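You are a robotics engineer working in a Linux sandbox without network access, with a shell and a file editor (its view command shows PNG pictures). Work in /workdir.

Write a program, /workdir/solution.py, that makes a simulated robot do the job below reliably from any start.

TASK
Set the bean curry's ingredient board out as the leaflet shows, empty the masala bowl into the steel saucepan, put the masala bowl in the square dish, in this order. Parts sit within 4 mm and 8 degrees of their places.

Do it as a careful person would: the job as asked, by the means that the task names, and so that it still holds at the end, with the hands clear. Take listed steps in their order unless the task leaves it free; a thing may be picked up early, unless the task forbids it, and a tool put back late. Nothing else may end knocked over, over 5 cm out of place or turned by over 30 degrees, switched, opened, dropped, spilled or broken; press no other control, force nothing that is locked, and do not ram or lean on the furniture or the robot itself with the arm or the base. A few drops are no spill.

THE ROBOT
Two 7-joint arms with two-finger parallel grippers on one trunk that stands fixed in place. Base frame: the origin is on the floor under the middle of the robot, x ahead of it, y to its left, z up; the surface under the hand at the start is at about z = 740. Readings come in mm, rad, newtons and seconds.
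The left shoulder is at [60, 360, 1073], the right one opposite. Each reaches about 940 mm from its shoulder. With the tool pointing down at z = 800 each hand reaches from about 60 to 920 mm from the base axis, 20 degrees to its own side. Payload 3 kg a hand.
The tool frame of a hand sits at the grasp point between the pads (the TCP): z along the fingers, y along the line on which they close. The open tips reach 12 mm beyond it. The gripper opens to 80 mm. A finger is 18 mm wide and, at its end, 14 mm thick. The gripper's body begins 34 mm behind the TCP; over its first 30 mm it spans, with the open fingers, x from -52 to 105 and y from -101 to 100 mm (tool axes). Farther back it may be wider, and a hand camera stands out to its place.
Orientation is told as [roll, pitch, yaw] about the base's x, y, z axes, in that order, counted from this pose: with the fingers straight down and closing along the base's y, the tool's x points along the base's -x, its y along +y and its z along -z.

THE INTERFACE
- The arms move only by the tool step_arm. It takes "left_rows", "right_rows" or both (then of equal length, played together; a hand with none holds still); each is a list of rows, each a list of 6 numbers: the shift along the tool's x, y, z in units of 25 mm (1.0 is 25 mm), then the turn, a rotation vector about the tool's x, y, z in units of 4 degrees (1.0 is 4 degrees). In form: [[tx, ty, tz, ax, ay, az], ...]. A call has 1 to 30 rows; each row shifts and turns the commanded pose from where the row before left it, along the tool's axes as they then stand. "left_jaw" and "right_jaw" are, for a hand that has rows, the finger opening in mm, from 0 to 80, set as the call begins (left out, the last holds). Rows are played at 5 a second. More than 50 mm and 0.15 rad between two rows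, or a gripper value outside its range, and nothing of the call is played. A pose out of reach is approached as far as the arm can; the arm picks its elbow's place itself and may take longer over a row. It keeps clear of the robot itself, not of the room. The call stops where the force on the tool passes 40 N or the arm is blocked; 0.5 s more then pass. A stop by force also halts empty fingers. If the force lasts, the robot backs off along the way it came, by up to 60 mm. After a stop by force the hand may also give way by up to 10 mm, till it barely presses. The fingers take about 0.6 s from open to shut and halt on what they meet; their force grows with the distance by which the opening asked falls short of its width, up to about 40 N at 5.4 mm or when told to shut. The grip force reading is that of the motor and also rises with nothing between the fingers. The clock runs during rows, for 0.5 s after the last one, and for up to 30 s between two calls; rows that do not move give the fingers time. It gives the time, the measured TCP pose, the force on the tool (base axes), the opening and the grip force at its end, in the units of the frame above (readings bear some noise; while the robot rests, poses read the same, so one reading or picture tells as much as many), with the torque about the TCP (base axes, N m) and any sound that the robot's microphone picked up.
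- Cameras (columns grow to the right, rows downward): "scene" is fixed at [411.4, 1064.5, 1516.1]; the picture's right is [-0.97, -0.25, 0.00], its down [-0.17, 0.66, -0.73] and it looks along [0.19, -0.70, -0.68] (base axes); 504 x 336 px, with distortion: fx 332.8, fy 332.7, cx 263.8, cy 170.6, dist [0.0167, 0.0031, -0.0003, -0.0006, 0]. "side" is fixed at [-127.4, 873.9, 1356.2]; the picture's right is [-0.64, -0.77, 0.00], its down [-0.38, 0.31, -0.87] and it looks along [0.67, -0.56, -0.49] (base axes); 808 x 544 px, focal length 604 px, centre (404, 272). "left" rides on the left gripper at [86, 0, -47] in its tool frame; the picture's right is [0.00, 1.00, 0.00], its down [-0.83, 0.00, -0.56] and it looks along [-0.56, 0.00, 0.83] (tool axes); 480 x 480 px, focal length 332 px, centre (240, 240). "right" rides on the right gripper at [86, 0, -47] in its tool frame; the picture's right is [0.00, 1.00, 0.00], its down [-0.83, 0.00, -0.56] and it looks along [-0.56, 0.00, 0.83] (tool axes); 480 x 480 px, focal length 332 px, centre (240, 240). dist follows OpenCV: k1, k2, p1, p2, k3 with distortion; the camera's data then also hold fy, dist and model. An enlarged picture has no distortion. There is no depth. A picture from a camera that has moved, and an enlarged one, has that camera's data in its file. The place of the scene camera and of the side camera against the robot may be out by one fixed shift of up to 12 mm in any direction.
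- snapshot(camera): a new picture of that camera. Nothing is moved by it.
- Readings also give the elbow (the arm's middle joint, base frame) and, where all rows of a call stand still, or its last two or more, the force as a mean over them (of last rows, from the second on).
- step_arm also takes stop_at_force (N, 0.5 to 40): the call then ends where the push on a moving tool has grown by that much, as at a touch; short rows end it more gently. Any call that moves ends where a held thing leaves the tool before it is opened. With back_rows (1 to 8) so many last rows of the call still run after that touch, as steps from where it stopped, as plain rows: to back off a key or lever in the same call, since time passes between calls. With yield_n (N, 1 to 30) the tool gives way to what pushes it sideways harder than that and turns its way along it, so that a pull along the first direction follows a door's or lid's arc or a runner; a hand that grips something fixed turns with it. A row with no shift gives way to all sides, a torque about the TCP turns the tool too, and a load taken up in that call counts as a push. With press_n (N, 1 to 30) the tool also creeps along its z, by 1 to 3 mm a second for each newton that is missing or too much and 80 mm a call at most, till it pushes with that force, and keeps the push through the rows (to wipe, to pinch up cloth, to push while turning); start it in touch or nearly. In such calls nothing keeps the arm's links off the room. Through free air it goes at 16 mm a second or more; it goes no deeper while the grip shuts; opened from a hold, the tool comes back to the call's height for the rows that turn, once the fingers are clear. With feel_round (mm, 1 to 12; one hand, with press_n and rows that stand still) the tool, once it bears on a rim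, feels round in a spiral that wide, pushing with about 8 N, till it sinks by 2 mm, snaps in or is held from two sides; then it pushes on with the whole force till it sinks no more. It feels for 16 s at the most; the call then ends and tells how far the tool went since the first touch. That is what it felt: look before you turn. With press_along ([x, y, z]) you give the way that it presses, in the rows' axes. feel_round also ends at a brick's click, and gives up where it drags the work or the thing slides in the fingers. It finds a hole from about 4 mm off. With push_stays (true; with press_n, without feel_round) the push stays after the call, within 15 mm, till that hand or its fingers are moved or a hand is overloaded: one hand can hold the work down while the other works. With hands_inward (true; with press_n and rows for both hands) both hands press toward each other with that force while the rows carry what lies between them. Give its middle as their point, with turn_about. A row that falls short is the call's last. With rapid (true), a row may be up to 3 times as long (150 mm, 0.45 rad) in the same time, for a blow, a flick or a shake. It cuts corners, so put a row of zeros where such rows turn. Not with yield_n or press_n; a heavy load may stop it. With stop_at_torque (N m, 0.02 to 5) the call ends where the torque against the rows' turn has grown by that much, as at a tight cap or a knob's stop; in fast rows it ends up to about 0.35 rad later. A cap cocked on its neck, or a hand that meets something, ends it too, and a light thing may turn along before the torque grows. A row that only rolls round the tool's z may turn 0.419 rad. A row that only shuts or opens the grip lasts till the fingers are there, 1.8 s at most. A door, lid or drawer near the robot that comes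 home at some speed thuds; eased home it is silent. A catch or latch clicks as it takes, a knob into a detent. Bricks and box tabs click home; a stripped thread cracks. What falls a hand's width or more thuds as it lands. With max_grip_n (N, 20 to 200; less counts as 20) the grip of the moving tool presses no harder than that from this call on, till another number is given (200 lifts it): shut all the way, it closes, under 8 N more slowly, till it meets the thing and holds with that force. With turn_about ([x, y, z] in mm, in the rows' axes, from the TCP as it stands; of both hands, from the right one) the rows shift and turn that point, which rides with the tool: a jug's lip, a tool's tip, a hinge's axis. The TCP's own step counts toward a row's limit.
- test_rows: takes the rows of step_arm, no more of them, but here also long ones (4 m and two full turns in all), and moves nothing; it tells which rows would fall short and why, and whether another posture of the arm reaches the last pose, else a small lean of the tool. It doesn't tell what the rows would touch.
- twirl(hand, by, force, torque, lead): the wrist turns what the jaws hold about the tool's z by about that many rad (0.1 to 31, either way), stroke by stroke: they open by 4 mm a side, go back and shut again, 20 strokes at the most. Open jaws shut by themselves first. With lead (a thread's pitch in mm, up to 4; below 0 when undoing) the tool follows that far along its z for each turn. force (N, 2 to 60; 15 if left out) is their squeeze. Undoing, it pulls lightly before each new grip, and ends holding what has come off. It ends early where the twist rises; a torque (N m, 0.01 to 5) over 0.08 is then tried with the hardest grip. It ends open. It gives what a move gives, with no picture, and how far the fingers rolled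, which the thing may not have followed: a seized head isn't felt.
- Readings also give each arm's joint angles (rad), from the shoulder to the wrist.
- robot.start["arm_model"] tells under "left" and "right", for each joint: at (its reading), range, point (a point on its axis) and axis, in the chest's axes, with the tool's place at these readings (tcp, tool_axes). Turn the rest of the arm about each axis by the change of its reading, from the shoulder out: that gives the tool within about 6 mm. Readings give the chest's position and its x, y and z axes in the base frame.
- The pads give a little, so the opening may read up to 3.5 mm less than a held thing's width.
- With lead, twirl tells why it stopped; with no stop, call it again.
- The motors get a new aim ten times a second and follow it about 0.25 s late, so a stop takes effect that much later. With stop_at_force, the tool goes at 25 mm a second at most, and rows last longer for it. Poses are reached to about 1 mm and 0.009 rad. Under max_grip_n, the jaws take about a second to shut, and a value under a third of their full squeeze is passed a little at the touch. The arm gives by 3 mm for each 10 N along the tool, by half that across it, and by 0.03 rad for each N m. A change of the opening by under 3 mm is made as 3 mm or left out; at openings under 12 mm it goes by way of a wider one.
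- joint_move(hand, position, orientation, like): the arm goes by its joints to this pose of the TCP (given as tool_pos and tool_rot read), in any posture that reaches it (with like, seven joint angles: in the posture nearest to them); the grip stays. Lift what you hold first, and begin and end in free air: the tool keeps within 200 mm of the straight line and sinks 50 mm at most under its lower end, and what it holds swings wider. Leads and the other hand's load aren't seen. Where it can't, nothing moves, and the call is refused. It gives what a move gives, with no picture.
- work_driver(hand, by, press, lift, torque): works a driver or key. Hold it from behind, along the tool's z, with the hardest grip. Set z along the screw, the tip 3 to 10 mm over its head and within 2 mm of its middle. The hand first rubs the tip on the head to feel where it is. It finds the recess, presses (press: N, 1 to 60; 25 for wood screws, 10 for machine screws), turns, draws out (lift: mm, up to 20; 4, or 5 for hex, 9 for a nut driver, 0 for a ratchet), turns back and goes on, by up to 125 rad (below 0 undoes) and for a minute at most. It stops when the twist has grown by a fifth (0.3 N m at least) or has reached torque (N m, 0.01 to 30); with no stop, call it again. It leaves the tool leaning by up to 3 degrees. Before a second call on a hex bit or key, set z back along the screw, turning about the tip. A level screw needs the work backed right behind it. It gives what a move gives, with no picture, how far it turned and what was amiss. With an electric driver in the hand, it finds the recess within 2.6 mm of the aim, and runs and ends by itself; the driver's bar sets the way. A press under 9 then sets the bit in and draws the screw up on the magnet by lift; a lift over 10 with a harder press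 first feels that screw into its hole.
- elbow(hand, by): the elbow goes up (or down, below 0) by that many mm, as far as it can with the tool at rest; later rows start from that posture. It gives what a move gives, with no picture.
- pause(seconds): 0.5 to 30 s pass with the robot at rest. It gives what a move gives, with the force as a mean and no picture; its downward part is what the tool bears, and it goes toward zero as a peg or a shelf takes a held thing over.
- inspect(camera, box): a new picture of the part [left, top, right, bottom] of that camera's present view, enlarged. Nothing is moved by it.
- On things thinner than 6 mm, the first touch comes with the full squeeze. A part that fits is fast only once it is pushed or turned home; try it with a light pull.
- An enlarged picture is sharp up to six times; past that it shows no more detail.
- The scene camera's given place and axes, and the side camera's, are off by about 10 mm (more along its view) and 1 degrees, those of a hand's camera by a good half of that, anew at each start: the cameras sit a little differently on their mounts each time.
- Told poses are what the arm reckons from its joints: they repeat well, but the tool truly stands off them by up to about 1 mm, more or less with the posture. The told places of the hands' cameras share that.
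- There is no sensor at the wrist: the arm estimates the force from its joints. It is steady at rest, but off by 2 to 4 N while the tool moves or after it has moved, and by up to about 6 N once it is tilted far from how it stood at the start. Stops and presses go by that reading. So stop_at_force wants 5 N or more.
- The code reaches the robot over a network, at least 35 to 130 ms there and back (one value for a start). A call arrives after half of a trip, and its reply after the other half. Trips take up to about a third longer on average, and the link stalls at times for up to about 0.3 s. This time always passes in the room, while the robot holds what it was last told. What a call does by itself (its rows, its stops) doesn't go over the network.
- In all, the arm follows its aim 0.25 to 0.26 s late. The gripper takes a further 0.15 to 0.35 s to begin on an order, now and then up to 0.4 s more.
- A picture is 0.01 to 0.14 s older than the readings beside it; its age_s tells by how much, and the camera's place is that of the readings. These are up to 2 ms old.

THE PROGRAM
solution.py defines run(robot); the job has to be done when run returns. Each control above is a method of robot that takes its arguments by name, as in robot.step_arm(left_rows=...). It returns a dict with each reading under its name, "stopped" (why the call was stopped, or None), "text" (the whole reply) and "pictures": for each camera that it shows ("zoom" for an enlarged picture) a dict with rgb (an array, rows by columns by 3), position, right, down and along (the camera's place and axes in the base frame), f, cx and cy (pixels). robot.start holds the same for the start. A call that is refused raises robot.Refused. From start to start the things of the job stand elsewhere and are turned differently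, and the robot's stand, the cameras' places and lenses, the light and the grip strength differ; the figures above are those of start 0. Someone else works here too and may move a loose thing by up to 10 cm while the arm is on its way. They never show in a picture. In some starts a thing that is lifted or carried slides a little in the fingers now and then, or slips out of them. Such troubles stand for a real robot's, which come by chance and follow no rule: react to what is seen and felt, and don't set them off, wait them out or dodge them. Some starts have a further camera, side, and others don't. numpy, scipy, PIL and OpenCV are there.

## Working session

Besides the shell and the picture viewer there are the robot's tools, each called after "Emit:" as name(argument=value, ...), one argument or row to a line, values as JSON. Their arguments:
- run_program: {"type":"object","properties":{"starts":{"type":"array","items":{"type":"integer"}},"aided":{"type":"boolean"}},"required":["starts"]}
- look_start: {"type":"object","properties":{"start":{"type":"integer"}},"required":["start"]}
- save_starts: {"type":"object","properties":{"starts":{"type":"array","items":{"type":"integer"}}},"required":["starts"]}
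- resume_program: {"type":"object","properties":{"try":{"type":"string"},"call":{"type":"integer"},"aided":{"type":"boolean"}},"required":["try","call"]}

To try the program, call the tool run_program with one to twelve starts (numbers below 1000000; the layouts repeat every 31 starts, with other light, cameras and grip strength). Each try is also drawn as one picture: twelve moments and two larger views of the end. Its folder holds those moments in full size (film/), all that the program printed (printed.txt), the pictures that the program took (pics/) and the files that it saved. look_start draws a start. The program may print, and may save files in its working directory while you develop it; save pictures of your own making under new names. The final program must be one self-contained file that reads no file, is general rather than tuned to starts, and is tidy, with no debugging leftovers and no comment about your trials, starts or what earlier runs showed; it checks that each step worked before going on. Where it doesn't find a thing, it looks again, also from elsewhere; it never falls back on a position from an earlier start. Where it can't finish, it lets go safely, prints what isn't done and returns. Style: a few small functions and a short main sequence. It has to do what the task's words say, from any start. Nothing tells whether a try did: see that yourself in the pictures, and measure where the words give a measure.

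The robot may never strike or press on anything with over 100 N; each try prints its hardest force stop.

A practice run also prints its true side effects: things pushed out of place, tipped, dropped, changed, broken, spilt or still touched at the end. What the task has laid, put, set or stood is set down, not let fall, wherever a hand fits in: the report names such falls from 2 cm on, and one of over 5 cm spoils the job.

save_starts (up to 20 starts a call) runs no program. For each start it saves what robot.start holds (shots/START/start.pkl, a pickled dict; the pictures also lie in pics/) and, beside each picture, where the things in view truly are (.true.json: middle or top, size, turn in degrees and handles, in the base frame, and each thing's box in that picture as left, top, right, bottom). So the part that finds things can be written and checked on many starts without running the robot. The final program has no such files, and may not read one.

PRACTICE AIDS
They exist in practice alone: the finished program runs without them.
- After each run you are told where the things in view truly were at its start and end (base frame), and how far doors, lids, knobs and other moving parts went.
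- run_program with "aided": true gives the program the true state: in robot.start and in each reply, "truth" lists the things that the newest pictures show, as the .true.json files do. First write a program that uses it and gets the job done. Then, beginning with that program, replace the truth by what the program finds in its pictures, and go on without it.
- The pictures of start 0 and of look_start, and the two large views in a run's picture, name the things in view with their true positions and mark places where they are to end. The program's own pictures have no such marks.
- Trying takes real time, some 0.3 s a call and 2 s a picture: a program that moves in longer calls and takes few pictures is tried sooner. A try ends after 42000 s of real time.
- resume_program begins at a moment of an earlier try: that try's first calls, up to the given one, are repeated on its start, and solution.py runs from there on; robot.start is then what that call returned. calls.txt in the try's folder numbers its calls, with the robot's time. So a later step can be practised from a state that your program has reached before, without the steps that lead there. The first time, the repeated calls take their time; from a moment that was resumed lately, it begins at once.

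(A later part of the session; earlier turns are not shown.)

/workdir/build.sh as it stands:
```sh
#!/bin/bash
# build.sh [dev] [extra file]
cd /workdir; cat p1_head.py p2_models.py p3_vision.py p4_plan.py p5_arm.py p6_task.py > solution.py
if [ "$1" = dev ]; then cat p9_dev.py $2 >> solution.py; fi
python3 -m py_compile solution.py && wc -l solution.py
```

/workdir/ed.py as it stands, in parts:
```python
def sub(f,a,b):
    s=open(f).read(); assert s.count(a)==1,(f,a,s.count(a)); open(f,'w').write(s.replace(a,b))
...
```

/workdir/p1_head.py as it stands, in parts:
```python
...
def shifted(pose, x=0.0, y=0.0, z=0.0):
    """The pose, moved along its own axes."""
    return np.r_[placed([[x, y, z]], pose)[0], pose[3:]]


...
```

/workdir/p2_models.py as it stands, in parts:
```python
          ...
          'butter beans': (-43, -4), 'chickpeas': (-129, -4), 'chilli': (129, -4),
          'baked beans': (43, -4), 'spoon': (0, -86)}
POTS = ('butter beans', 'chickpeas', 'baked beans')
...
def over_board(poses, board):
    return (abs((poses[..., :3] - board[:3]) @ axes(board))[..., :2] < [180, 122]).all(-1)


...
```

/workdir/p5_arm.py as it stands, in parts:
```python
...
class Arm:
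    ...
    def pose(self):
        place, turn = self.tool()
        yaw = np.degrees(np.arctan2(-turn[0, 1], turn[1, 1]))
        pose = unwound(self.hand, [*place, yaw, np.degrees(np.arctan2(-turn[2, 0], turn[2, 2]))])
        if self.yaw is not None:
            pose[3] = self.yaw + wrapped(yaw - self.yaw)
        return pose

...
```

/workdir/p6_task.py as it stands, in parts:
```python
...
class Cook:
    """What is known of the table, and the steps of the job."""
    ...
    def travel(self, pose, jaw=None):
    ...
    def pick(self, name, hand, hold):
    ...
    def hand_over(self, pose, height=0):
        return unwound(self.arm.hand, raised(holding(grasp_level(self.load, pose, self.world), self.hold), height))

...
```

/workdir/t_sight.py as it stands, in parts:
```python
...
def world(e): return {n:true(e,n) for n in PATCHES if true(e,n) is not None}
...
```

```bash
cd /workdir && cat p6_task.py; cat p9_dev.py; cat ev.sh n.sh ed.py; cat x_topple.py
```

```text
# ---------------------------------------------------------------- the job

SURVEY = {'left': [(420, 170, 1150, 0, 0), (680, 200, 1130, 0, 12), (680, 520, 1130, 0, 12), (420, 560, 1150, 0, 0)],
          'right': [(420, -80, 1150, 0, 0), (680, -110, 1130, 0, 12), (680, -400, 1130, 0, 12),
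                    (420, -400, 1150, 0, 0)]}
FAR_LOOKS = ((35, 340, 34), (-125, 340, 15))         # turn of the wrist, distance and lean
NEAR_LOOKS = ((-125, 215, 5), (-45, 215, 5), (35, 215, 5), (120, 215, 5))
TRIES = 6
SLOT_PLAY = 2.4                                      # a spoon that is farther off may lie on the slot's rim
DRIFT = {'spoon': 5, 'dish': 8, 'pan': 16}           # more than this between two looks means that it was moved
AWKWARD = 42                                         # a move that costs more is made by way of a free spot


class Cook:
    """What is known of the table, and the steps of the job."""

    def __init__(self, robot):
        self.arms = {hand: Arm(robot, hand) for hand in SHOULDER}
        self.arm = self.arms['right']
        self.world, self.views = {}, {}
        self.seated, self.emptied = [], False
        self.load = self.hold = self.origin = None
        self.plan, self.failed = (None, None), []

    # Getting about

    def park(self):
        """Take the empty hand aside, and its arm back to a plain posture."""
        try:
            self.travel(PARK[self.arm.hand], 80)
        except Trouble:
            self.arm.rise(200)
        if self.arm.wound_up():
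            self.arm.unwind()

    def use(self, hand):
        """Go on with this hand; the other one waits aside."""
        if self.arm.hand != hand or self.arm.wound_up():
            self.park()
            self.arm = self.arms[hand]

    def bias(self, hand, holds):
        """A cost for changing hands, and for holds like those that have failed in this step."""
        again = [abs(wrapped(holds[:, 3] - hold[3])) < 35 for other, hold in self.failed if other == hand]
        return 3 * (hand != self.arm.hand) + 6 * sum(again)

    def load_points(self, hand_pose):
        """The hull of what is carried, with the hand at this pose."""
        lean = np.r_[0, 0, 0, self.hold[3:]]
        return placed((body(self.load) - self.hold[:3]) @ axes(lean), hand_pose)

    def hull(self):
        hand = hand_points(self.arm.read('opening') if self.load else 80)
        return np.vstack([hand, self.load_points(np.zeros(5))]) if self.load else hand

    def travel(self, pose, jaw=None):
        arm, world = self.arm, without(self.world, self.load)
        ways = routes(arm.hand, arm.pose(), unwound(arm.hand, pose), self.hull(), world)
        way = next(filter(arm.reaches, ways), None)
        if way is None:
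            arm.stuck = True
            raise Trouble(f'there is no way for the {arm.hand} arm')
        arm.move(way, jaw)
        if self.load:
            self.check_grip()

    # Looking

    def survey(self, missed=None):
        """Look over the whole table with both hands and find everything that is not yet set out."""
        for hand in ('left', 'right'):
            self.use(hand)
            self.views[hand] = []
            for pose in SURVEY[hand]:
                self.travel(pose, 80)
                self.views[hand].append(self.arm.look())
        if 'board' not in self.world:
            self.calibrate()
        self.find_leaflet()
        known = self.seated + ['bowl'] * self.emptied
        self.world.update(find_all(self.all_views(), self.world, known, missed))

    def all_views(self):
        return [view.correct(self.arms[hand].flaws) for hand in self.views for view in self.views[hand]]

    def find_leaflet(self):
        self.world['leaflet'] = find_large('leaflet', self.all_views(), ANYWHERE['leaflet'])

    def calibrate(self):
        """Measure the board, and by it each arm's flaws."""
        self.find_leaflet()                                    # to keep clear of it
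        board = find_large('board', self.all_views(), ANYWHERE['board'])
        for hand in ('right', 'left'):
            self.use(hand)
            out, views = board[:2] - SHOULDER[hand][:2], list(self.views[hand])
            target = np.r_[board[:2] - out * max(0, 1 - 620 / np.linalg.norm(out)), TABLE + BOARD_TOP]
            middle = np.degrees(np.arctan2(out[1], out[0])) + WRIST_MIDDLE[hand]
            for turn, distance, lean in FAR_LOOKS + NEAR_LOOKS:
                yaw = middle + turn * np.sign(WRIST_MIDDLE[hand])
                self.travel(look_pose(hand, target, self.world, distance, yaw, lean, 1 / 8)[0])
                views.append(self.arm.look())
            far = views[:-len(NEAR_LOOKS)]
            fits = [fit_board(far, board + [0, 0, 0, flip, 0], WIDE_WINDOWS, WITH_MOUNT) for flip in (0, 180)]
            board, flaws, _ = max(fits, key=lambda fit: fit[2])
            board, flaws, support = fit_board(views, board, WINDOWS, WITH_MOUNT, flaws)
            if support < .97:
                board, flaws, support = fit_board(views, board, WINDOWS, WITH_JOINTS, flaws)
            self.arm.flaws = flaws
            if support < .6:
                raise Trouble('the board was not made out')
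        self.world['board'] = board

    def measure_board(self, views):
        """Follow the board, which slides easily; gives whether its edges were found."""
        views = [view.without(without(self.world, self.load)) for view in views]
        free = SIDEWAYS if self.load == 'spoon' else FLAT      # the slot is then seen end-on
        for windows in (WINDOWS, WIDE_WINDOWS):
            board, _, support = fit_board(views, self.world['board'], windows, free)
            if support > .65:
                self.move_board(board)
                return True

    def move_board(self, board):
        self.world['board'] = board
        self.world.update({name: place_of(name, board) for name in self.seated})

    def find_board_again(self):
        """Look at the whole board from high up, after it was not where it had been."""
        old, views = self.world['board'], []
        for turn in (-50, 50):
            yaw = self.arm.pose()[3] + turn
            self.travel(look_pose(self.arm.hand, old[:3], self.world, 420, yaw, 15, 1 / 8)[0], 80)
            views.append(self.look())
        steps = range(-105, 106, 15)
        guess = find_large('board', views, old + grid(steps, steps, [0], range(-30, 31, 10), [0]))
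        for board in (guess, old):
            self.move_board(board)
            if self.measure_board(views):
                return

    def look(self):
        """A picture from the working hand, less what it holds."""
        view = self.arm.look()
        if self.load:
            view.hide(self.load_points(self.arm.pose()).reshape(-1, 16, 3))
        return view

    def sight(self, name, view):
        return (sight_glass if name == 'bowl' and self.emptied else sight)(name, view, self.world)

    def look_at(self, name, lean, turn):
        """One close look from above; gives the thing's pose, or None."""
        target = shifted(self.world[name], z=90 if name == 'pan' else 30)[:3]
        looks = {hand: look_pose(hand, target, self.world, 240, arm.pose()[3] + turn, lean,
                                 1 / 10 if turn else 1 / 60)
                 for hand, arm in self.arms.items()}
        hand = min(looks, key=lambda hand: looks[hand][1] + 3 * (hand != self.arm.hand))
        if looks[hand][1] > BLOCKED:
            return None
        self.use(hand)
        self.travel(looks[hand][0], 80)
        view = self.arm.look()
        pose = self.sight(name, view)
        if pose is not None and name == 'jug' and not pose[4]:
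            pose, margin = jug_turn(self.arm.zoom(view, shifted(pose, z=60)[:3], 65), pose)
            pose = pose if margin > .15 else None
        self.follow_neighbours(name, view)
        if pose is not None:
            self.world[name] = pose
            if over_board(pose, self.world['board']):
                self.measure_board([view])
            if np.linalg.norm(shifted(pose, z=30)[:2] - target[:2]) < 30:
                return pose

    def follow_neighbours(self, name, view):
        """Note where other things in full view have gone, if they are no longer at their places."""
        for other in self.world.keys() & SOLID.keys() - {name, *self.seated}:
            if view.shows(view.project(placed(body(other), self.world[other]))).all():
                if find(other, [view], self.world, near(self.world[other], 20))[1] < .2:
                    pose = self.sight(other, view)
                    self.world[other] = self.world[other] if pose is None else pose

    def locate(self, name):
        """The thing's exact pose: look where it was, then from other sides, then over the whole table."""
        for _ in range(2):
            for lean, turn in ((34, 0), (25, 90), (15, -180)):
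                pose = self.look_at(name, lean, turn)
                if pose is not None:
                    return pose
            self.survey(name)
        raise Trouble(f'could not find the {name}')

    def confirm(self, name):
        """Measure the thing once more from where the hand is; it must not have been moved."""
        old, view = self.world[name], self.look()
        new = best_fit(name, view, self.world, [old], .05)[0] if old[4] else self.sight(name, view)
        if new is None or new[4] != old[4] or np.linalg.norm((new - old)[:2]) > DRIFT.get(name, 12 if old[4] else 7):
            raise Trouble(f'no longer see the {name} at the same place')
        trust = .5 if name == 'spoon' else 1                   # the spoon is now seen end-on
        self.world[name] = old + np.clip(trust * (new - old), -2.5, 2.5) * [1, 1, 0, 0, 0]

    # Handling

    def check_grip(self):
        if self.arm.read('grip_force') < 8 or abs(self.arm.read('opening') - GRIP[self.load][1]) > 5.5:
            raise Trouble(f'the hand does not hold the {self.load}')

    def pick(self, name, hand, hold):
        def grasp():
            return unwound(hand, holding(grasp_level(name, self.world[name], self.world), hold))

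        self.plan = hand, hold
        self.use(hand)
        self.travel(raised(grasp(), 70), approach_opening(name, self.world[name]))
        self.confirm(name)
        self.arm.move(line(self.arm.pose(), raised(grasp(), 55)))
        self.arm.move(line(self.arm.pose(), grasp()), stop_at_force=6)
        self.arm.set_jaw(GRIP[name][1] - 8)
        self.load, self.origin = name, self.world[name]
        self.hold = hold_of(self.origin, self.arm.pose())
        self.check_grip()
        self.arm.rise(45)
        self.check_grip()

    def spin(self, goal):
        return best_spin(self.load, goal, self.arm.hand, self.hold, self.arm.pose()[3], self.world)

    def hand_over(self, pose, height=0):
        return unwound(self.arm.hand, raised(holding(grasp_level(self.load, pose, self.world), self.hold), height))

    def lower(self, pose):
        """Lower the load to this pose by touch; gives how much too high it stays."""
        target = self.hand_over(pose)
        self.arm.move(line(self.arm.pose(), raised(target, 14), 10))
        self.arm.follow(line(self.arm.pose(), raised(target, 0 if self.load == 'spoon' else -5), 3), stop_at_force=5)
        self.check_grip()
        return self.arm.pose()[2] - target[2]

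    def release(self, pose):
        self.arm.set_jaw(self.arm.read('opening') + 10)
        self.world[self.load], self.load = pose, None
        self.arm.rise(70)

    def set_down(self, pose):
        self.travel(self.hand_over(pose, 25))
        self.lower(pose)
        self.release(pose)

    def seat(self):
        """Put the load into its pocket, easing it in if it lands on the rim."""
        def place():
            return place_of(self.load, self.world['board']) + spin

        views, spin = [], self.spin(place_of(self.load, self.world['board']))
        aside = -40 * (self.load == 'spoon')         # the spoon would hide its slot
        for height in (80, 22):
            self.travel(self.hand_over(shifted(place(), y=aside), height))
            views.append(self.look())
            if not self.measure_board(views):
                raise BoardMoved('the board is no longer where it was')
        seat_level = self.hand_over(place())[2]
        if self.lower(place()) > 3.5 and self.load != 'spoon':
            self.arm.press_down()
            if self.arm.pose()[2] > seat_level + 3.5:
                self.arm.press_down(feel_round=4)
            if self.arm.pose()[2] > seat_level + 3.5:
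                raise Trouble(f'could not get the {self.load} into the pocket')
        self.release(place())

    def let_go(self):
        """Put back what is held, or else open the hand, and get clear."""
        if self.load and self.arm.read('grip_force') > 8:
            try:
                self.arm.rise(20)
                return self.set_down(self.origin)
            except Trouble:
                pose = self.arm.pose()
                self.arm.follow(line(pose, raised(pose, TABLE - pose[2]), 5), stop_at_force=5)
        if self.load:
            self.world[self.load][:2] = self.load_points(self.arm.pose()).mean(0)[:2]
            self.arm.set_jaw(GRIP[self.load][1] + 16)
            self.load = None
        self.arm.rise(70)

    def shift(self, name, goal, later, pouring=False):
        """Stand the thing on a free spot from which it can go to the goal when the table is as told."""
        spot, (_, hand, hold) = plan_detour(name, goal, self.all_views(), self.world, later, self.bias, pouring)
        self.pick(name, hand, hold)
        self.origin = spot + self.spin(spot)
        self.set_down(self.origin)
        self.locate(name)

    def fetch(self, name, goal, pouring=False):
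        """Take the thing so that it can go to the goal, by way of a free spot if need be."""
        for limit in (AWKWARD, BLOCKED, BLOCKED, BLOCKED):
            pose = self.world[name]
            cost, hand, hold = plan_move(name, pose, goal, self.world, self.bias, pouring)
            if cost < limit and not pose[4] and not over_board(pose, self.world['board']):
                return self.pick(name, hand, hold)
            self.shift(name, goal, self.world, pouring)
        raise Trouble(f'could not bring the {name} within reach')

    def pour(self):
        """Tip the bowl over the pan, empty it and turn it upright again."""
        arm = self.arm
        for sweep in plan_pour(arm.hand, self.hull(), without(self.world, 'bowl'))[:10]:
            entry = within_reach(arm.hand, np.linspace(sweep[0] - [0, 0, 0, 0, 45], sweep[0], 10))
            self.travel(entry[0])
            if arm.reaches(np.vstack([entry, sweep])):
                break
        else:
            raise Trouble('there is no way to tip the bowl over the pan')
        arm.move(entry)
        try:
            self.confirm('pan')
            arm.move(sweep)
            self.shake_out(sweep[-1])
        finally:
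            if arm.read('grip_force') > 8:
                arm.move(np.vstack([line(arm.pose(), sweep[0]), entry[::-1]]))

    def shake_out(self, pose):
        """Shake the tipped bowl until nothing is seen in it; in the end a crumb may stay."""
        for limit in (.001, .001, .015):
            self.arm.move(shaking(pose))
            self.check_grip()
            if masala_share(self.arm.look(), self.load_points(self.arm.pose())) < limit:
                self.emptied = True
                return
        raise Trouble('the masala sticks in the bowl')

    # The steps

    def is_set(self, name):
        off = self.world[name] - place_of(name, self.world['board'])
        limit = SLOT_PLAY if name == 'spoon' and len(self.failed) < TRIES / 2 else 3.2
        return np.linalg.norm(off[:2]) < limit and not off[4] and (name not in POINTING or abs(wrapped(off[3])) < 5)

    def clear_the_way(self):
        """Bring nearer now whatever the things set out before it would put out of reach."""
        later = dict(self.world)
        for name in PLACES:
            goal = place_of(name, self.world['board'])
            if ease(name, later) > max(AWKWARD / 2, ease(name, self.world) + 5):
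                self.locate(name)
                self.shift(name, goal, later)
            later[name] = goal

    def set_out(self, name):
        self.locate(name)
        if not self.is_set(name):
            self.fetch(name, place_of(name, self.world['board']))
            self.seat()
            self.locate(name)
        if not self.is_set(name):
            raise Trouble(f'did not get the {name} to the right place')
        self.seated.append(name)

    def bowl_place(self):
        return np.r_[self.world['dish'][:2], TABLE + DISH_FLOOR, 0, 0]

    def empty_bowl(self):
        for name in ('pan', 'dish', 'bowl'):
            self.locate(name)
        self.fetch('bowl', self.bowl_place(), pouring=True)
        self.pour()

    def bowl_in_dish(self):
        return np.linalg.norm((self.locate('bowl') - self.bowl_place())[:2]) < 8

    def put_bowl_in_dish(self):
        if not self.load:
            if self.bowl_in_dish():
                return
            self.locate('dish')
            self.fetch('bowl', self.bowl_place())
        spin = self.spin(self.bowl_place())
        self.travel(self.hand_over(self.bowl_place() + spin, 75))
        self.confirm('dish')
        if abs(self.lower(self.bowl_place() + spin)) > 6:
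            raise Trouble('the bowl did not come down on the dish')
        self.release(self.bowl_place() + spin)
        if not self.bowl_in_dish():
            raise Trouble('the bowl is not in the dish')

    def persist(self, step, *args):
        """Try a step until it works, letting go after each trouble; gives whether it did."""
        self.failed, last = [], None
        for _ in range(TRIES):
            try:
                if isinstance(last, BoardMoved):
                    self.find_board_again()
                step(*args)
                return True
            except (Trouble, self.arm.robot.Refused) as trouble:
                print(f'Trouble: {trouble}')
                self.failed.append(self.plan)
                self.let_go()
                last = trouble
        return False


def run(robot):
    cook = Cook(robot)
    steps = [('look over the table', cook.survey), ('clear the way', cook.clear_the_way)]
    steps += [(f'set out the {name}', cook.set_out, name) for name in PLACES]
    steps += [('empty the masala bowl', cook.empty_bowl), ('put the bowl in the dish', cook.put_bowl_in_dish)]
    while steps and cook.persist(*steps[0][1:]):
        steps.pop(0)
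    cook.persist(cook.park)
    print('Not done: ' + ', '.join(step[0] for step in steps) if steps else 'Done.')


# ---- dev hooks
import pickle, sys, time, traceback
np.set_printoptions(suppress=True, precision=1, linewidth=200)
LOG = []; NOTES = open('notes.txt', 'w'); COOK = []
def note(*a): print(COOK[0].arm.reply['time'] if COOK else '', *a, file=NOTES, flush=True)
def hook(cls, name, show):
    f = getattr(cls, name) if cls else globals()[name]
    def g(*a, **k):
        try: r = f(*a, **k)
        except Trouble as t: note(name, 'TROUBLE', t); raise
        s = show(a, k, r)
        if s is not None: note(name, *s)
        return r
    setattr(cls, name, g) if cls else globals().__setitem__(name, g)
_vi = View.__init__
def vi(self, picture, opening, joints, mount, green=None):
    _vi(self, picture, opening, joints, mount, green); c = COOK[0]
    LOG.append(dict(tag=sys._getframe(2).f_code.co_name, pic={**picture, 'rgb': cv2.imencode('.jpg', picture['rgb'], [1, 97])[1]}, open=opening, fix=mount.copy(), green=green, t=c.arm.reply['time'],
                    hand=c.arm.hand, q=c.arm.read('joint angles'), pose=c.arm.pose(), world={k: v.copy() for k, v in c.world.items()}, load=c.load, hold=c.hold, seated=list(c.seated), truth=dict(TRUTH)))
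View.__init__ = vi
NAMES={'oil cruet':'oil','pepper grinder':'pepper','salt cellar':'salt','tomato jug':'jug','chickpea pot':'chickpeas','butter bean pot':'butter beans','baked bean pot':'baked beans','chilli dish':'chilli','masala bowl':'bowl','curry spoon':'spoon','steel saucepan':'pan','saucer':'dish','ingredient board':'board'}
TRUTH = {}
def take_truth(r):
    T = r.get('truth') or []
    for a in (T.get('things', []) if isinstance(T, dict) else T):
        if a['name'] in NAMES:
            n = NAMES[a['name']]; p = np.r_[a.get('centre', a.get('top')), a['yaw'], 0]
            TRUTH[n] = np.r_[shifted(p, -{'jug': 11, 'pan': 65}.get(n, 0))[:4], a.get('tilt', 0)]
    return r
def err(n, p): return () if p is None or n not in TRUTH else ('ERR', np.r_[(p - TRUTH[n])[:2], wrapped(p[3] - TRUTH[n][3]) * (n in ('board', 'jug', 'spoon'))])
hook(Cook, '__init__', lambda a, k, r: COOK.append(a[0]))
hook(None, 'sight', lambda a, k, r: (len(LOG) - 1, a[0], r, 'T', TRUTH.get(a[0]), 'd', None if r is None else (r - a[2][a[0]])[:2], *err(a[0], r)))
hook(None, 'sight_glass', lambda a, k, r: (len(LOG) - 1, r, None if r is None else ((r - a[2]['dish'])[:2], round(refine('bowl', a[1], r)[1], 2)), *err('bowl', r)))
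hook(None, 'jug_turn', lambda a, k, r: (r[0][3], round(r[1], 2)))
hook(None, 'fit_board', lambda a, k, r: (len(LOG) - 1, r[0][[0, 1, 3]], round(r[2], 2), *err('board', r[0]), *([str(r[1].round(2).tolist())] if a[3] == WITH_JOINTS else [])))
hook(Cook, 'pick', lambda a, k, r: (*a[1:], a[0].hold, a[0].arm.read('opening'), a[0].arm.read('grip_force')))
hook(Cook, 'lower', lambda a, k, r: (round(r, 1),))
hook(Arm, 'press_down', lambda a, k, r: (k, a[0].pose(), str(a[0].reply['stopped'])[30:70]))
hook(Cook, 'is_set', lambda a, k, r: (a[1], (a[0].world[a[1]] - place_of(a[1], a[0].world['board']))[:4]) if over_board(a[0].world[a[1]], a[0].world['board']) else None)
hook(None, 'masala_share', lambda a, k, r: (len(LOG) - 1, round(r, 4)))
hook(None, 'plan_detour', lambda a, k, r: (a[0], r[0]))
hook(None, 'plan_pour', lambda a, k, r: (len(r), r[0][0]))
hook(Arm, 'reaches', lambda a, k, r: None if r else (a[0].hand, a[0].pose(), a[1][-1], np.degrees(a[0].read('joint angles')).round()))
hook(Arm, 'follow', lambda a, k, r: (a[1][-1], a[0].pose(), r, [l for l in a[0].reply['text'].split('\n') if 'short' in l or 'sound' in l]) if (r and 'stop_at_force' not in k) or 'sound' in a[0].reply['text'] or 'short' in a[0].reply['text'] else None)
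hook(Arm, 'play', lambda a, k, r: ('FORCE', np.array(a[0].read('force')), k, r) if np.linalg.norm(a[0].read('force')) > 22 or (r and 'asked' not in r and 'left the tool' not in r and 'sank' not in r) else None)
hook(Arm, 'unwind', lambda a, k, r: (np.degrees(a[0].read('joint angles')),))
_run = run
def run(robot):
    class Spy:
        def __getattr__(s, k):
            f = getattr(robot, k)
            return (lambda *a, **kw: take_truth(f(*a, **kw))) if k in ('snapshot', 'step_arm', 'inspect') else f
    try: _run(Spy())
    finally: pickle.dump(LOG, open('log.pkl', 'wb'))
    if 'board' in TRUTH:
        B = TRUTH['board'] * [1, 1, 1, 1, 0]
        note('END', ' '.join(f"{n[:6]}{np.r_[((TRUTH[n] - place_of(n, B))[:3] @ axes(B))[:2], TRUTH[n][2], wrapped(TRUTH[n][3] - B[3]) * (n in POINTING)].round(1).tolist()}" for n in PLACES), 'bowl', (TRUTH['bowl'] - TRUTH['dish'])[:2], TRUTH['bowl'][2])
#!/bin/bash
# ev.sh RUN : troubles and worst end errors of each start
for d in /workdir/runs/$1_*; do echo "== ${d##*start}"; grep -E "^[0-9.]+ (follow|reaches)|FORCE|feel_round" $d/notes.txt | sed -E 's/ +/ /g; s/\[ /[/g; s/ \]/]/g; s/hand out of reach, approached as far as the arm can//; s/; the commanded pose is now the measured one//' | cut -c1-${2:-210} | head -5
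grep END $d/notes.txt | python3 -c "
import sys,re,numpy as np
for l in sys.stdin:
    v={n:eval(a) for n,a in re.findall(r'(\w+) ?(\[[^\]]*,[^\]]*\])',l)}; print('END',{n:a for n,a in v.items() if np.hypot(*a[:2])>2.2 or abs(a[3])>3 or n=='spoon'}, l[l.index('bowl'):].strip())"; done
#!/bin/bash
# n.sh START FROM_REGEX COUNT
d=$(ls -d /workdir/runs/*_start$1 | tail -1); grep -m1 -A${3:-20} -E "$2" $d/notes.txt | sed -E 's/ +/ /g; s/\[ /[/g; s/ \]/]/g' | cut -c1-${4:-150}
def sub(f,a,b):
    s=open(f).read(); assert s.count(a)==1,(f,a,s.count(a)); open(f,'w').write(s.replace(a,b))
def between(f,a,b,new):
    s=open(f).read(); assert s.count(a)==1,(f,a,s.count(a)); i=s.index(a); j=s.index(b,i+1) if b else len(s); open(f,'w').write(s[:i]+new+s[j:])

# ---- practice only: tip things over to exercise the recovery
TRIES = 3
_so = Cook.set_out; DONE = set(); XR = np.random.default_rng(5)
def so(self, name):
    if name in TALL and name not in DONE:
        DONE.add(name)
        self.locate(name); self.fetch(name, place_of(name, self.world['board']))
        p = self.arm.pose(); tilt = (-50 if p[4] > 0 else 50) if abs(p[4]) > 5 else XR.choice([-40, 50])
        try: self.arm.move(within_reach(self.arm.hand, line(p, p + [0, 0, 10, 0, tilt])))
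        except Trouble: pass
        self.arm.set_jaw(80); self.load = None; self.arm.rise(70); self.arm.rest(2)
        note('TIPPED', name)
    return _so(self, name)
Cook.set_out = so
_pe = Cook.persist
def pe(self, step, *a):
    if step.__name__ in ('empty_bowl', 'put_bowl_in_dish') or a == ('spoon',) or a == ('chilli',): return True
    if not _pe(self, step, *a): note('GAVE UP', a)
    return True
Cook.persist = pe
Cook.survey = (lambda f: lambda self, missed=None: None if missed else f(self))(Cook.survey)
```

```bash
cd /workdir && cat > e1.py <<'EOF'
from ed import *
sub('p2_models.py', "'baked beans': (43, -4), 'spoon': (0, -86)}", "'baked beans': (43, -4), 'spoon': (.5, -86)}")
sub('p6_task.py', "SLOT_PLAY = 2.4 ", "SLOT_PLAY = 2.7 ")
sub('p6_task.py', "if support > .65:", "if support > .55:")
sub('p6_task.py', """        trust = .5 if name == 'spoon' else 1                   # the spoon is now seen end-on
""", """        trust = 1
        if name == 'spoon':                                    # it is now seen end-on
            trust = 0 if over_board(old, self.world['board']) else .5
""")
sub('p6_task.py', """            if cost < limit and not pose[4] and not over_board(pose, self.world['board']):
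                return self.pick(name, hand, hold)
""", """            level = not pose[4] and (name == 'spoon' or not over_board(pose, self.world['board']))
            if cost < limit and level:
                return self.pick(name, hand, hold)
""")
EOF
python3 e1.py && cat > x_spoon.py <<'EOF'

# ---- practice only: misplace the spoon once
_lo = Cook.lower; ONCE = []
def lo(self, pose):
    if self.load == 'spoon' and over_board(pose, self.world['board']) and not ONCE:
        ONCE.append(1); pose = shifted(pose, -5)
        self.travel(self.hand_over(pose, 22))
    return _lo(self, pose)
Cook.lower = lo
EOF
./build.sh dev x_spoon.py; awk 'length>120' p[1-6]_{head,models,vision,plan,arm,task}.py 2>/dev/null
```

```text
1380 solution.py
```

Emit:
run_program(
  starts=[128,113,125,135],
  aided=true,
)

```text
start 128: the program ran to its end; ended at 659 s after 441 calls; force stops 0; side effects: none; picture: runs/024_start128/film.png
truly, at the start (base frame, mm): ingredient board middle [586.0, 110.0, 749.0], turned -90.0 degrees; curry spoon middle [553.0, 357.0, 747.0], turned -4.0 degrees; oil cruet middle [521.0, 499.0, 797.0], turned 118.0 degrees; pepper grinder middle [422.0, 229.0, 795.0], turned -34.0 degrees; salt cellar middle [724.0, 351.0, 776.0], turned 91.0 degrees; tomato jug middle [776.0, 81.0, 778.0], turned 7.0 degrees; chickpea pot middle [693.0, 564.0, 765.0], turned 85.0 degrees; butter bean pot middle [577.0, 604.0, 765.0], turned 40.0 degrees; baked bean pot middle [818.0, 485.0, 765.0], turned -48.0 degrees; chilli dish middle [442.0, 507.0, 755.0], turned -85.0 degrees; masala bowl middle [418.0, 111.0, 757.0], turned -176.0 degrees; steel saucepan middle [761.0, -285.0, 795.0], turned -33.0 degrees; saucer top [465.0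, -246.0, 744.0], turned 31.0 degrees
truly, at the end (base frame, mm): ingredient board middle [586.0, 110.0, 749.0], turned -90.0 degrees; curry spoon middle [500.0, 111.0, 758.0], turned -90.0 degrees; oil cruet middle [670.0, 240.0, 808.0], turned 98.0 degrees; pepper grinder middle [669.0, 157.0, 806.0], turned -24.0 degrees; salt cellar middle [671.0, 78.0, 787.0], turned 101.0 degrees; tomato jug middle [671.0, -19.0, 789.0], turned -90.0 degrees; chickpea pot middle [583.0, 239.0, 776.0], turned 147.0 degrees; butter bean pot middle [583.0, 152.0, 776.0], turned 120.0 degrees; baked bean pot middle [583.0, 67.0, 776.0], turned -58.0 degrees; chilli dish middle [582.0, -20.0, 766.0], turned -10.0 degrees; masala bowl middle [464.0, -245.0, 761.0], turned -46.0 degrees; steel saucepan middle [761.0, -285.0, 795.0], turned -33.0 degrees; saucer top [465.0, -246.0, 744.0], turned 31.0 degrees
Trouble: the hand does not hold the chickpeas
Trouble: did not get the spoon to the right place
Done.

start 113: the program ran to its end; ended at 612 s after 427 calls; force stops 0; side effects: none; picture: runs/024_start113/film.png
truly, at the start (base frame, mm): ingredient board middle [543.0, 24.0, 749.0], turned -85.0 degrees; curry spoon middle [562.0, 284.0, 747.0], turned -9.0 degrees; oil cruet middle [753.0, 243.0, 797.0], turned 128.0 degrees; pepper grinder middle [722.0, 92.0, 795.0], turned 106.0 degrees; salt cellar middle [743.0, 487.0, 776.0], turned 141.0 degrees; tomato jug middle [761.0, -33.0, 778.0], turned -64.0 degrees; chickpea pot middle [648.0, 375.0, 765.0], turned -165.0 degrees; butter bean pot middle [532.0, 378.0, 765.0], turned -109.0 degrees; baked bean pot middle [810.0, 353.0, 765.0], turned 157.0 degrees; chilli dish middle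 [488.0, 520.0, 755.0], turned -72.0 degrees; masala bowl middle [468.0, -251.0, 757.0], turned 111.0 degrees; steel saucepan middle [727.0, -399.0, 789.0], turned -99.0 degrees; saucer top [528.0, -421.0, 744.0], turned -126.0 degrees; cork mat middle [698.0, -272.0, 744.0], turned -90.0 degrees
truly, at the end (base frame, mm): ingredient board middle [543.0, 24.0, 749.0], turned -85.0 degrees; curry spoon middle [457.0, 17.0, 758.0], turned -86.0 degrees; oil cruet middle [616.0, 160.0, 808.0], turned 143.0 degrees; pepper grinder middle [623.0, 78.0, 806.0], turned 110.0 degrees; salt cellar middle [629.0, 0.0, 787.0], turned 95.0 degrees; tomato jug middle [638.0, -98.0, 789.0], turned -84.0 degrees; chickpea pot middle [528.0, 153.0, 776.0], turned 120.0 degrees; butter bean pot middle [536.0, 67.0, 776.0], turned -75.0 degrees; baked bean pot middle [542.0, -19.0, 776.0], turned 151.0 degrees; chilli dish middle [549.0, -104.0, 766.0], turned -67.0 degrees; masala bowl middle [527.0, -420.0, 761.0], turned 111.0 degrees; steel saucepan middle [727.0, -400.0, 789.0], turned -99.0 degrees; saucer top [528.0, -421.0, 744.0], turned -126.0 degrees; square dish middle [528.0, -421.0, 746.0], turned -126.0 degrees
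Trouble: did not get the spoon to the right place
Done.

start 125: the program ran to its end; ended at 690 s after 446 calls; force stops 0; side effects: none; picture: runs/024_start125/film.png
truly, at the start (base frame, mm): ingredient board middle [570.0, -6.0, 749.0], turned 92.0 degrees; curry spoon middle [648.0, 262.0, 747.0], turned 21.0 degrees; oil cruet middle [781.0, 25.0, 797.0], turned 99.0 degrees; pepper grinder middle [812.0, 245.0, 795.0], turned -72.0 degrees; salt cellar middle [592.0, 449.0, 776.0], turned 98.0 degrees; tomato jug middle [800.0, -134.0, 778.0], turned -63.0 degrees; chickpea pot middle [458.0, 531.0, 765.0], turned -177.0 degrees; butter bean pot middle [457.0, 307.0, 765.0], turned 180.0 degrees; baked bean pot middle [597.0, 381.0, 765.0], turned 179.0 degrees; chilli dish middle [487.0, 426.0, 755.0], turned -104.0 degrees; masala bowl middle [472.0, -249.0, 757.0], turned -80.0 degrees; steel saucepan middle [709.0, -357.0, 796.0], turned 164.0 degrees; saucer top [471.0, -376.0, 744.0], turned -96.0 degrees; cork mat middle [652.0, -308.0, 744.0], turned -91.0 degrees; square dish middle [471.0, -376.0, 746.0], turned -96.0 degrees
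truly, at the end (base frame, mm): ingredient board middle [570.0, -6.0, 749.0], turned 92.0 degrees; curry spoon middle [656.0, -2.0, 758.0], turned 92.0 degrees; oil cruet middle [492.0, -137.0, 808.0], turned 101.0 degrees; pepper grinder middle [487.0, -56.0, 806.0], turned -50.0 degrees; salt cellar middle [485.0, 23.0, 787.0], turned 100.0 degrees; tomato jug middle [482.0, 120.0, 789.0], turned 91.0 degrees; chickpea pot middle [579.0, -135.0, 776.0], turned -95.0 degrees; butter bean pot middle [575.0, -48.0, 776.0], turned 112.0 degrees; baked bean pot middle [572.0, 38.0, 776.0], turned 141.0 degrees; chilli dish middle [569.0, 123.0, 766.0], turned -112.0 degrees; masala bowl middle [471.0, -376.0, 761.0], turned -100.0 degrees; steel saucepan middle [709.0, -357.0, 796.0], turned 164.0 degrees; saucer top [471.0, -376.0, 744.0], turned -96.0 degrees; square dish middle [471.0, -376.0, 746.0], turned -96.0 degrees
Trouble: did not get the spoon to the right place
Done.

start 135: the program ran to its end; ended at 594 s after 404 calls; force stops 0; side effects: none; picture: runs/024_start135/film.png
truly, at the start (base frame, mm): ingredient board middle [599.0, 19.0, 749.0], turned -92.0 degrees; curry spoon middle [626.0, 238.0, 747.0], turned 0.0 degrees; oil cruet middle [800.0, 250.0, 797.0], turned 111.0 degrees; pepper grinder middle [690.0, 512.0, 795.0], turned -146.0 degrees; salt cellar middle [817.0, 395.0, 776.0], turned -149.0 degrees; tomato jug middle [826.0, -80.0, 778.0], turned 11.0 degrees; chickpea pot middle [617.0, 409.0, 765.0], turned 165.0 degrees; butter bean pot middle [509.0, 355.0, 765.0], turned -49.0 degrees; baked bean pot middle [555.0, 535.0, 765.0], turned 148.0 degrees; chilli dish middle [634.0, 318.0, 755.0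], turned -120.0 degrees; masala bowl middle [492.0, -252.0, 757.0], turned -154.0 degrees; steel saucepan middle [787.0, -347.0, 792.0], turned -89.0 degrees; saucer top [524.0, -368.0, 744.0], turned -97.0 degrees
truly, at the end (base frame, mm): ingredient board middle [599.0, 19.0, 749.0], turned -92.0 degrees; curry spoon middle [513.0, 24.0, 758.0], turned -92.0 degrees; oil cruet middle [689.0, 143.0, 808.0], turned 99.0 degrees; pepper grinder middle [686.0, 63.0, 806.0], turned -139.0 degrees; salt cellar middle [681.0, -16.0, 787.0], turned -132.0 degrees; tomato jug middle [678.0, -115.0, 789.0], turned -92.0 degrees; chickpea pot middle [599.0, 147.0, 776.0], turned 163.0 degrees; butter bean pot middle [598.0, 61.0, 776.0], turned -72.0 degrees; baked bean pot middle [592.0, -25.0, 776.0], turned -94.0 degrees; chilli dish middle [590.0, -110.0, 766.0], turned -113.0 degrees; masala bowl middle [523.0, -367.0, 761.0], turned -174.0 degrees; steel saucepan middle [787.0, -347.0, 792.0], turned -89.0 degrees; saucer top [524.0, -368.0, 744.0], turned -97.0 degrees; square dish middle [524.0, -368.0, 746.0], turned -97.0 degrees
Done.
```

```bash
cd /workdir && ./ev.sh 024; for s in 128 113 125 135; do echo "--- $s"; grep -E "spoon" runs/024_start$s/notes.txt | sed -E 's/ +/ /g; s/\[ /[/g; s/ \]/]/g' | cut -c1-190 | tail -14; done
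```

```text
== 113
END {'spoon': [-1.0, -0.3, 758.0, -1.0]} bowl [-1.  1.] 761.0
== 125
END {'spoon': [0.5, -0.1, 758.0, 0.0]} bowl [0. 0.] 761.0
== 128
352.9 follow [693.4 563.1 821.9 20.1 -0.1] [693.8 562.8 821. 20.1 0.1] stopped in row 3 (left hand): the held thing left the tool []
429.4 press_down {'feel_round': 4} [582.8 -18.4 775.6 40. -0.4] it sank and bears again, or is held from
END {'spoon': [-1.5, 0.0, 758.0, 0.0]} bowl [-1.  1.] 761.0
== 135
END {'oil': [1.9, 1.6, 808.0, -0.0], 'spoon': [-2.5, -0.1, 758.0, 0.0]} bowl [-1.  1.] 761.0
--- 128
488.0 sight 64 spoon [553.6 355.8 740. 355.6 0.] T [553. 357. 747. -4. 0.] d [-6.7 -0.7] ERR [0.6 -1.2 -0.4]
493.3 sight 65 spoon [553.5 356.2 740. 355.7 0.] T [553. 357. 747. -4. 0.] d [-0. 0.3] ERR [0.5 -0.8 -0.3]
500.6 pick spoon left [-30. 0. 14.5 0. 0.] [-30.5 0. 15.2 -360.1 -0.1] 12.8 23.8
521.0 sight 68 spoon [499.7 114. 751. -89.3 0.] T [501. 114. 761. -90. 2.] d [-0.1 5.7] ERR [-1.3 -0. 0.7]
521.0 is_set spoon [0.3 5. 0. 0.8]
525.8 sight 69 spoon [499.8 113.6 751. -89.3 0.] T [501. 114. 761. -90. 2.] d [0.1 -0.4] ERR [-1.2 -0.4 0.7]
525.8 is_set spoon [0.3 4.6 0. 0.8]
530.9 sight 70 spoon [500.6 112.9 751. -89.9 0.] T [501. 114. 761. -90. 2.] d [0.8 -0.7] ERR [-0.4 -1.1 0.1]
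538.2 pick spoon left [20. 0. 14.5 0. 0.] [19.3 -0. 20.7 -0.1 0.] 11.5 25.9
554.5 sight 73 spoon [499.2 110.4 751. -89.4 0.] T [500. 111. 758. -90. 0.] d [-1.1 1.3] ERR [-0.8 -0.6 0.6]
554.5 is_set spoon [-0.4 1.5 0. 0.7]
659.2 END pepper[0.0, -1.0, 806.0, 0.0] oil[-1.0, 0.0, 808.0, -0.0] jug[-1.0, 1.0, 789.0, 0.0] salt[1.0, 1.0, 787.0, -0.0] butter[1.0, 1.0, 776.0, -0.0] chickp[0.0, 1.0, 776.0, -0.0] chilli[
--- 113
450.3 sight 62 spoon [561.4 281.8 740. 350.7 0.] T [562. 284. 747. -9. 0.] d [-6.1 -0.4] ERR [-0.6 -2.2 -0.3]
457.9 sight 63 spoon [560.9 281.7 740. 350.8 0.] T [562. 284. 747. -9. 0.] d [-0.5 -0.2] ERR [-1.1 -2.3 -0.2]
464.8 pick spoon left [20. 0. 14.5 0. 0.] [19.9 -0. 14. -360.1 0.1] 11.9 17.5
484.6 sight 66 spoon [453.3 19.9 751. -85.1 0.] T [456. 22. 761. -85. 2.] d [-1.6 4.8] ERR [-2.7 -2.1 -0.1]
484.6 is_set spoon [-1.1 4.6 0. 0.5]
489.1 sight 67 spoon [453.5 19.8 751. -85.1 0.] T [456. 22. 761. -85. 2.] d [0.2 -0.1] ERR [-2.5 -2.2 -0.1]
489.1 is_set spoon [-1. 4.6 0. 0.6]
494.2 sight 68 spoon [454.7 19.3 751. -85.9 0.] T [456. 22. 761. -85. 2.] d [1.1 -0.5] ERR [-1.3 -2.7 -0.9]
501.0 pick spoon left [20. 0. 14.5 0. 0.] [19.4 0. 21.1 0. -0.1] 11.5 15.3
516.8 sight 71 spoon [454. 14.9 751. -85.3 0.] T [457. 17. 758. -86. 0.] d [-1. -0.3] ERR [-3. -2.1 0.7]
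516.8 is_set spoon [-0.7 -0.4 0. 0.3]
611.7 END pepper[0.2, 0.4, 806.0, -0.0] oil[-0.1, 0.6, 808.0, -0.0] jug[-0.2, -0.2, 789.0, 1.0] salt[0.4, -0.4, 787.0, -0.0] butter[-0.4, 0.8, 776.0, 0.0] chickp[-0.8, 0.3, 776.0, -0.0] chil
--- 125
530.5 sight 62 spoon [647.8 262.1 740. 21. 0.] T [648. 262. 747. 21. 0.] d [-5.4 -0.6] ERR [-0.2 0.1 -0.]
551.0 sight 63 spoon [646.2 260.8 740. 20.9 0.] T [648. 262. 747. 21. 0.] d [-1.6 -1.3] ERR [-1.8 -1.2 -0.1]
557.7 pick spoon right [-50. 0. 16.9 0. -20.] [-49.9 0. 16.2 -0. -19.9] 12.9 19.8
578.0 sight 66 spoon [656.4 -4.8 751. 92.6 0.] T [656. -5. 761. 92. 1.] d [0.9 -3.5] ERR [0.4 0.2 0.6]
578.0 is_set spoon [0.9 -3.1 0. 0.5]
582.4 sight 67 spoon [656.1 -4.8 751. 92.5 0.] T [656. -5. 761. 92. 1.] d [-0.2 -0.] ERR [0.1 0.2 0.5]
582.4 is_set spoon [0.6 -2.9 0. 0.4]
587.3 sight 68 spoon [656.3 -5.1 751. 92.3 0.] T [656. -5. 761. 92. 1.] d [0.2 -0.3] ERR [0.3 -0.1 0.3]
594.2 pick spoon right [20. 0. 14.5 0. 0.] [20.6 0.1 20.9 0.3 0.1] 11.4 24.0
609.7 sight 71 spoon [655.9 -1.8 751. 92.7 0.] T [656. -2. 758. 92. 0.] d [0.4 0.3] ERR [-0.1 0.2 0.7]
609.7 is_set spoon [0.2 -0. 0. 0.6]
690.2 END pepper[-0.1, 0.7, 806.0, -0.0] oil[0.8, -1.5, 808.0, 0.0] jug[-1.0, -0.3, 789.0, -1.0] salt[0.9, -0.1, 787.0, 0.0] butter[0.9, 0.5, 776.0, 0.0] chickp[-0.2, -0.5, 776.0, 0.0] chill
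--- 135
472.4 sight 62 spoon [625.4 236.6 740. 0.1 0.] T [626. 238. 747. 0. 0.] d [-5.3 -1.5] ERR [-0.6 -1.4 0.1]
478.1 sight 63 spoon [625.5 236.8 740. -0.1 0.] T [626. 238. 747. 0. 0.] d [0.1 0.3] ERR [-0.5 -1.2 -0.1]
484.9 pick spoon left [-90. 0. 14.5 0. 0.] [-89.8 -0.5 14.1 0.3 -0.3] 13.2 15.9
504.4 sight 66 spoon [511.2 22.7 751. -91.9 0.] T [513. 24. 758. -92. 0.] d [-1.5 3.] ERR [-1.8 -1.3 0.1]
504.4 is_set spoon [-0.5 2.3 0. 0.7]
594.0 END pepper[-0.0, 1.4, 806.0, -0.0] oil[1.9, 1.6, 808.0, -0.0] jug[1.2, -0.4, 789.0, 0.0] salt[1.1, -0.8, 787.0, -0.0] butter[1.1, 1.5, 776.0, 0.0] chickp[1.1, -0.5, 776.0, -0.0] chilli
```

```bash
cd /workdir && ls runs/024_start128 | head -20; ./build.sh dev
```

```text
calls.txt
film
film.png
log.pkl
notes.txt
pics
printed.txt
solution.py
1371 solution.py
```

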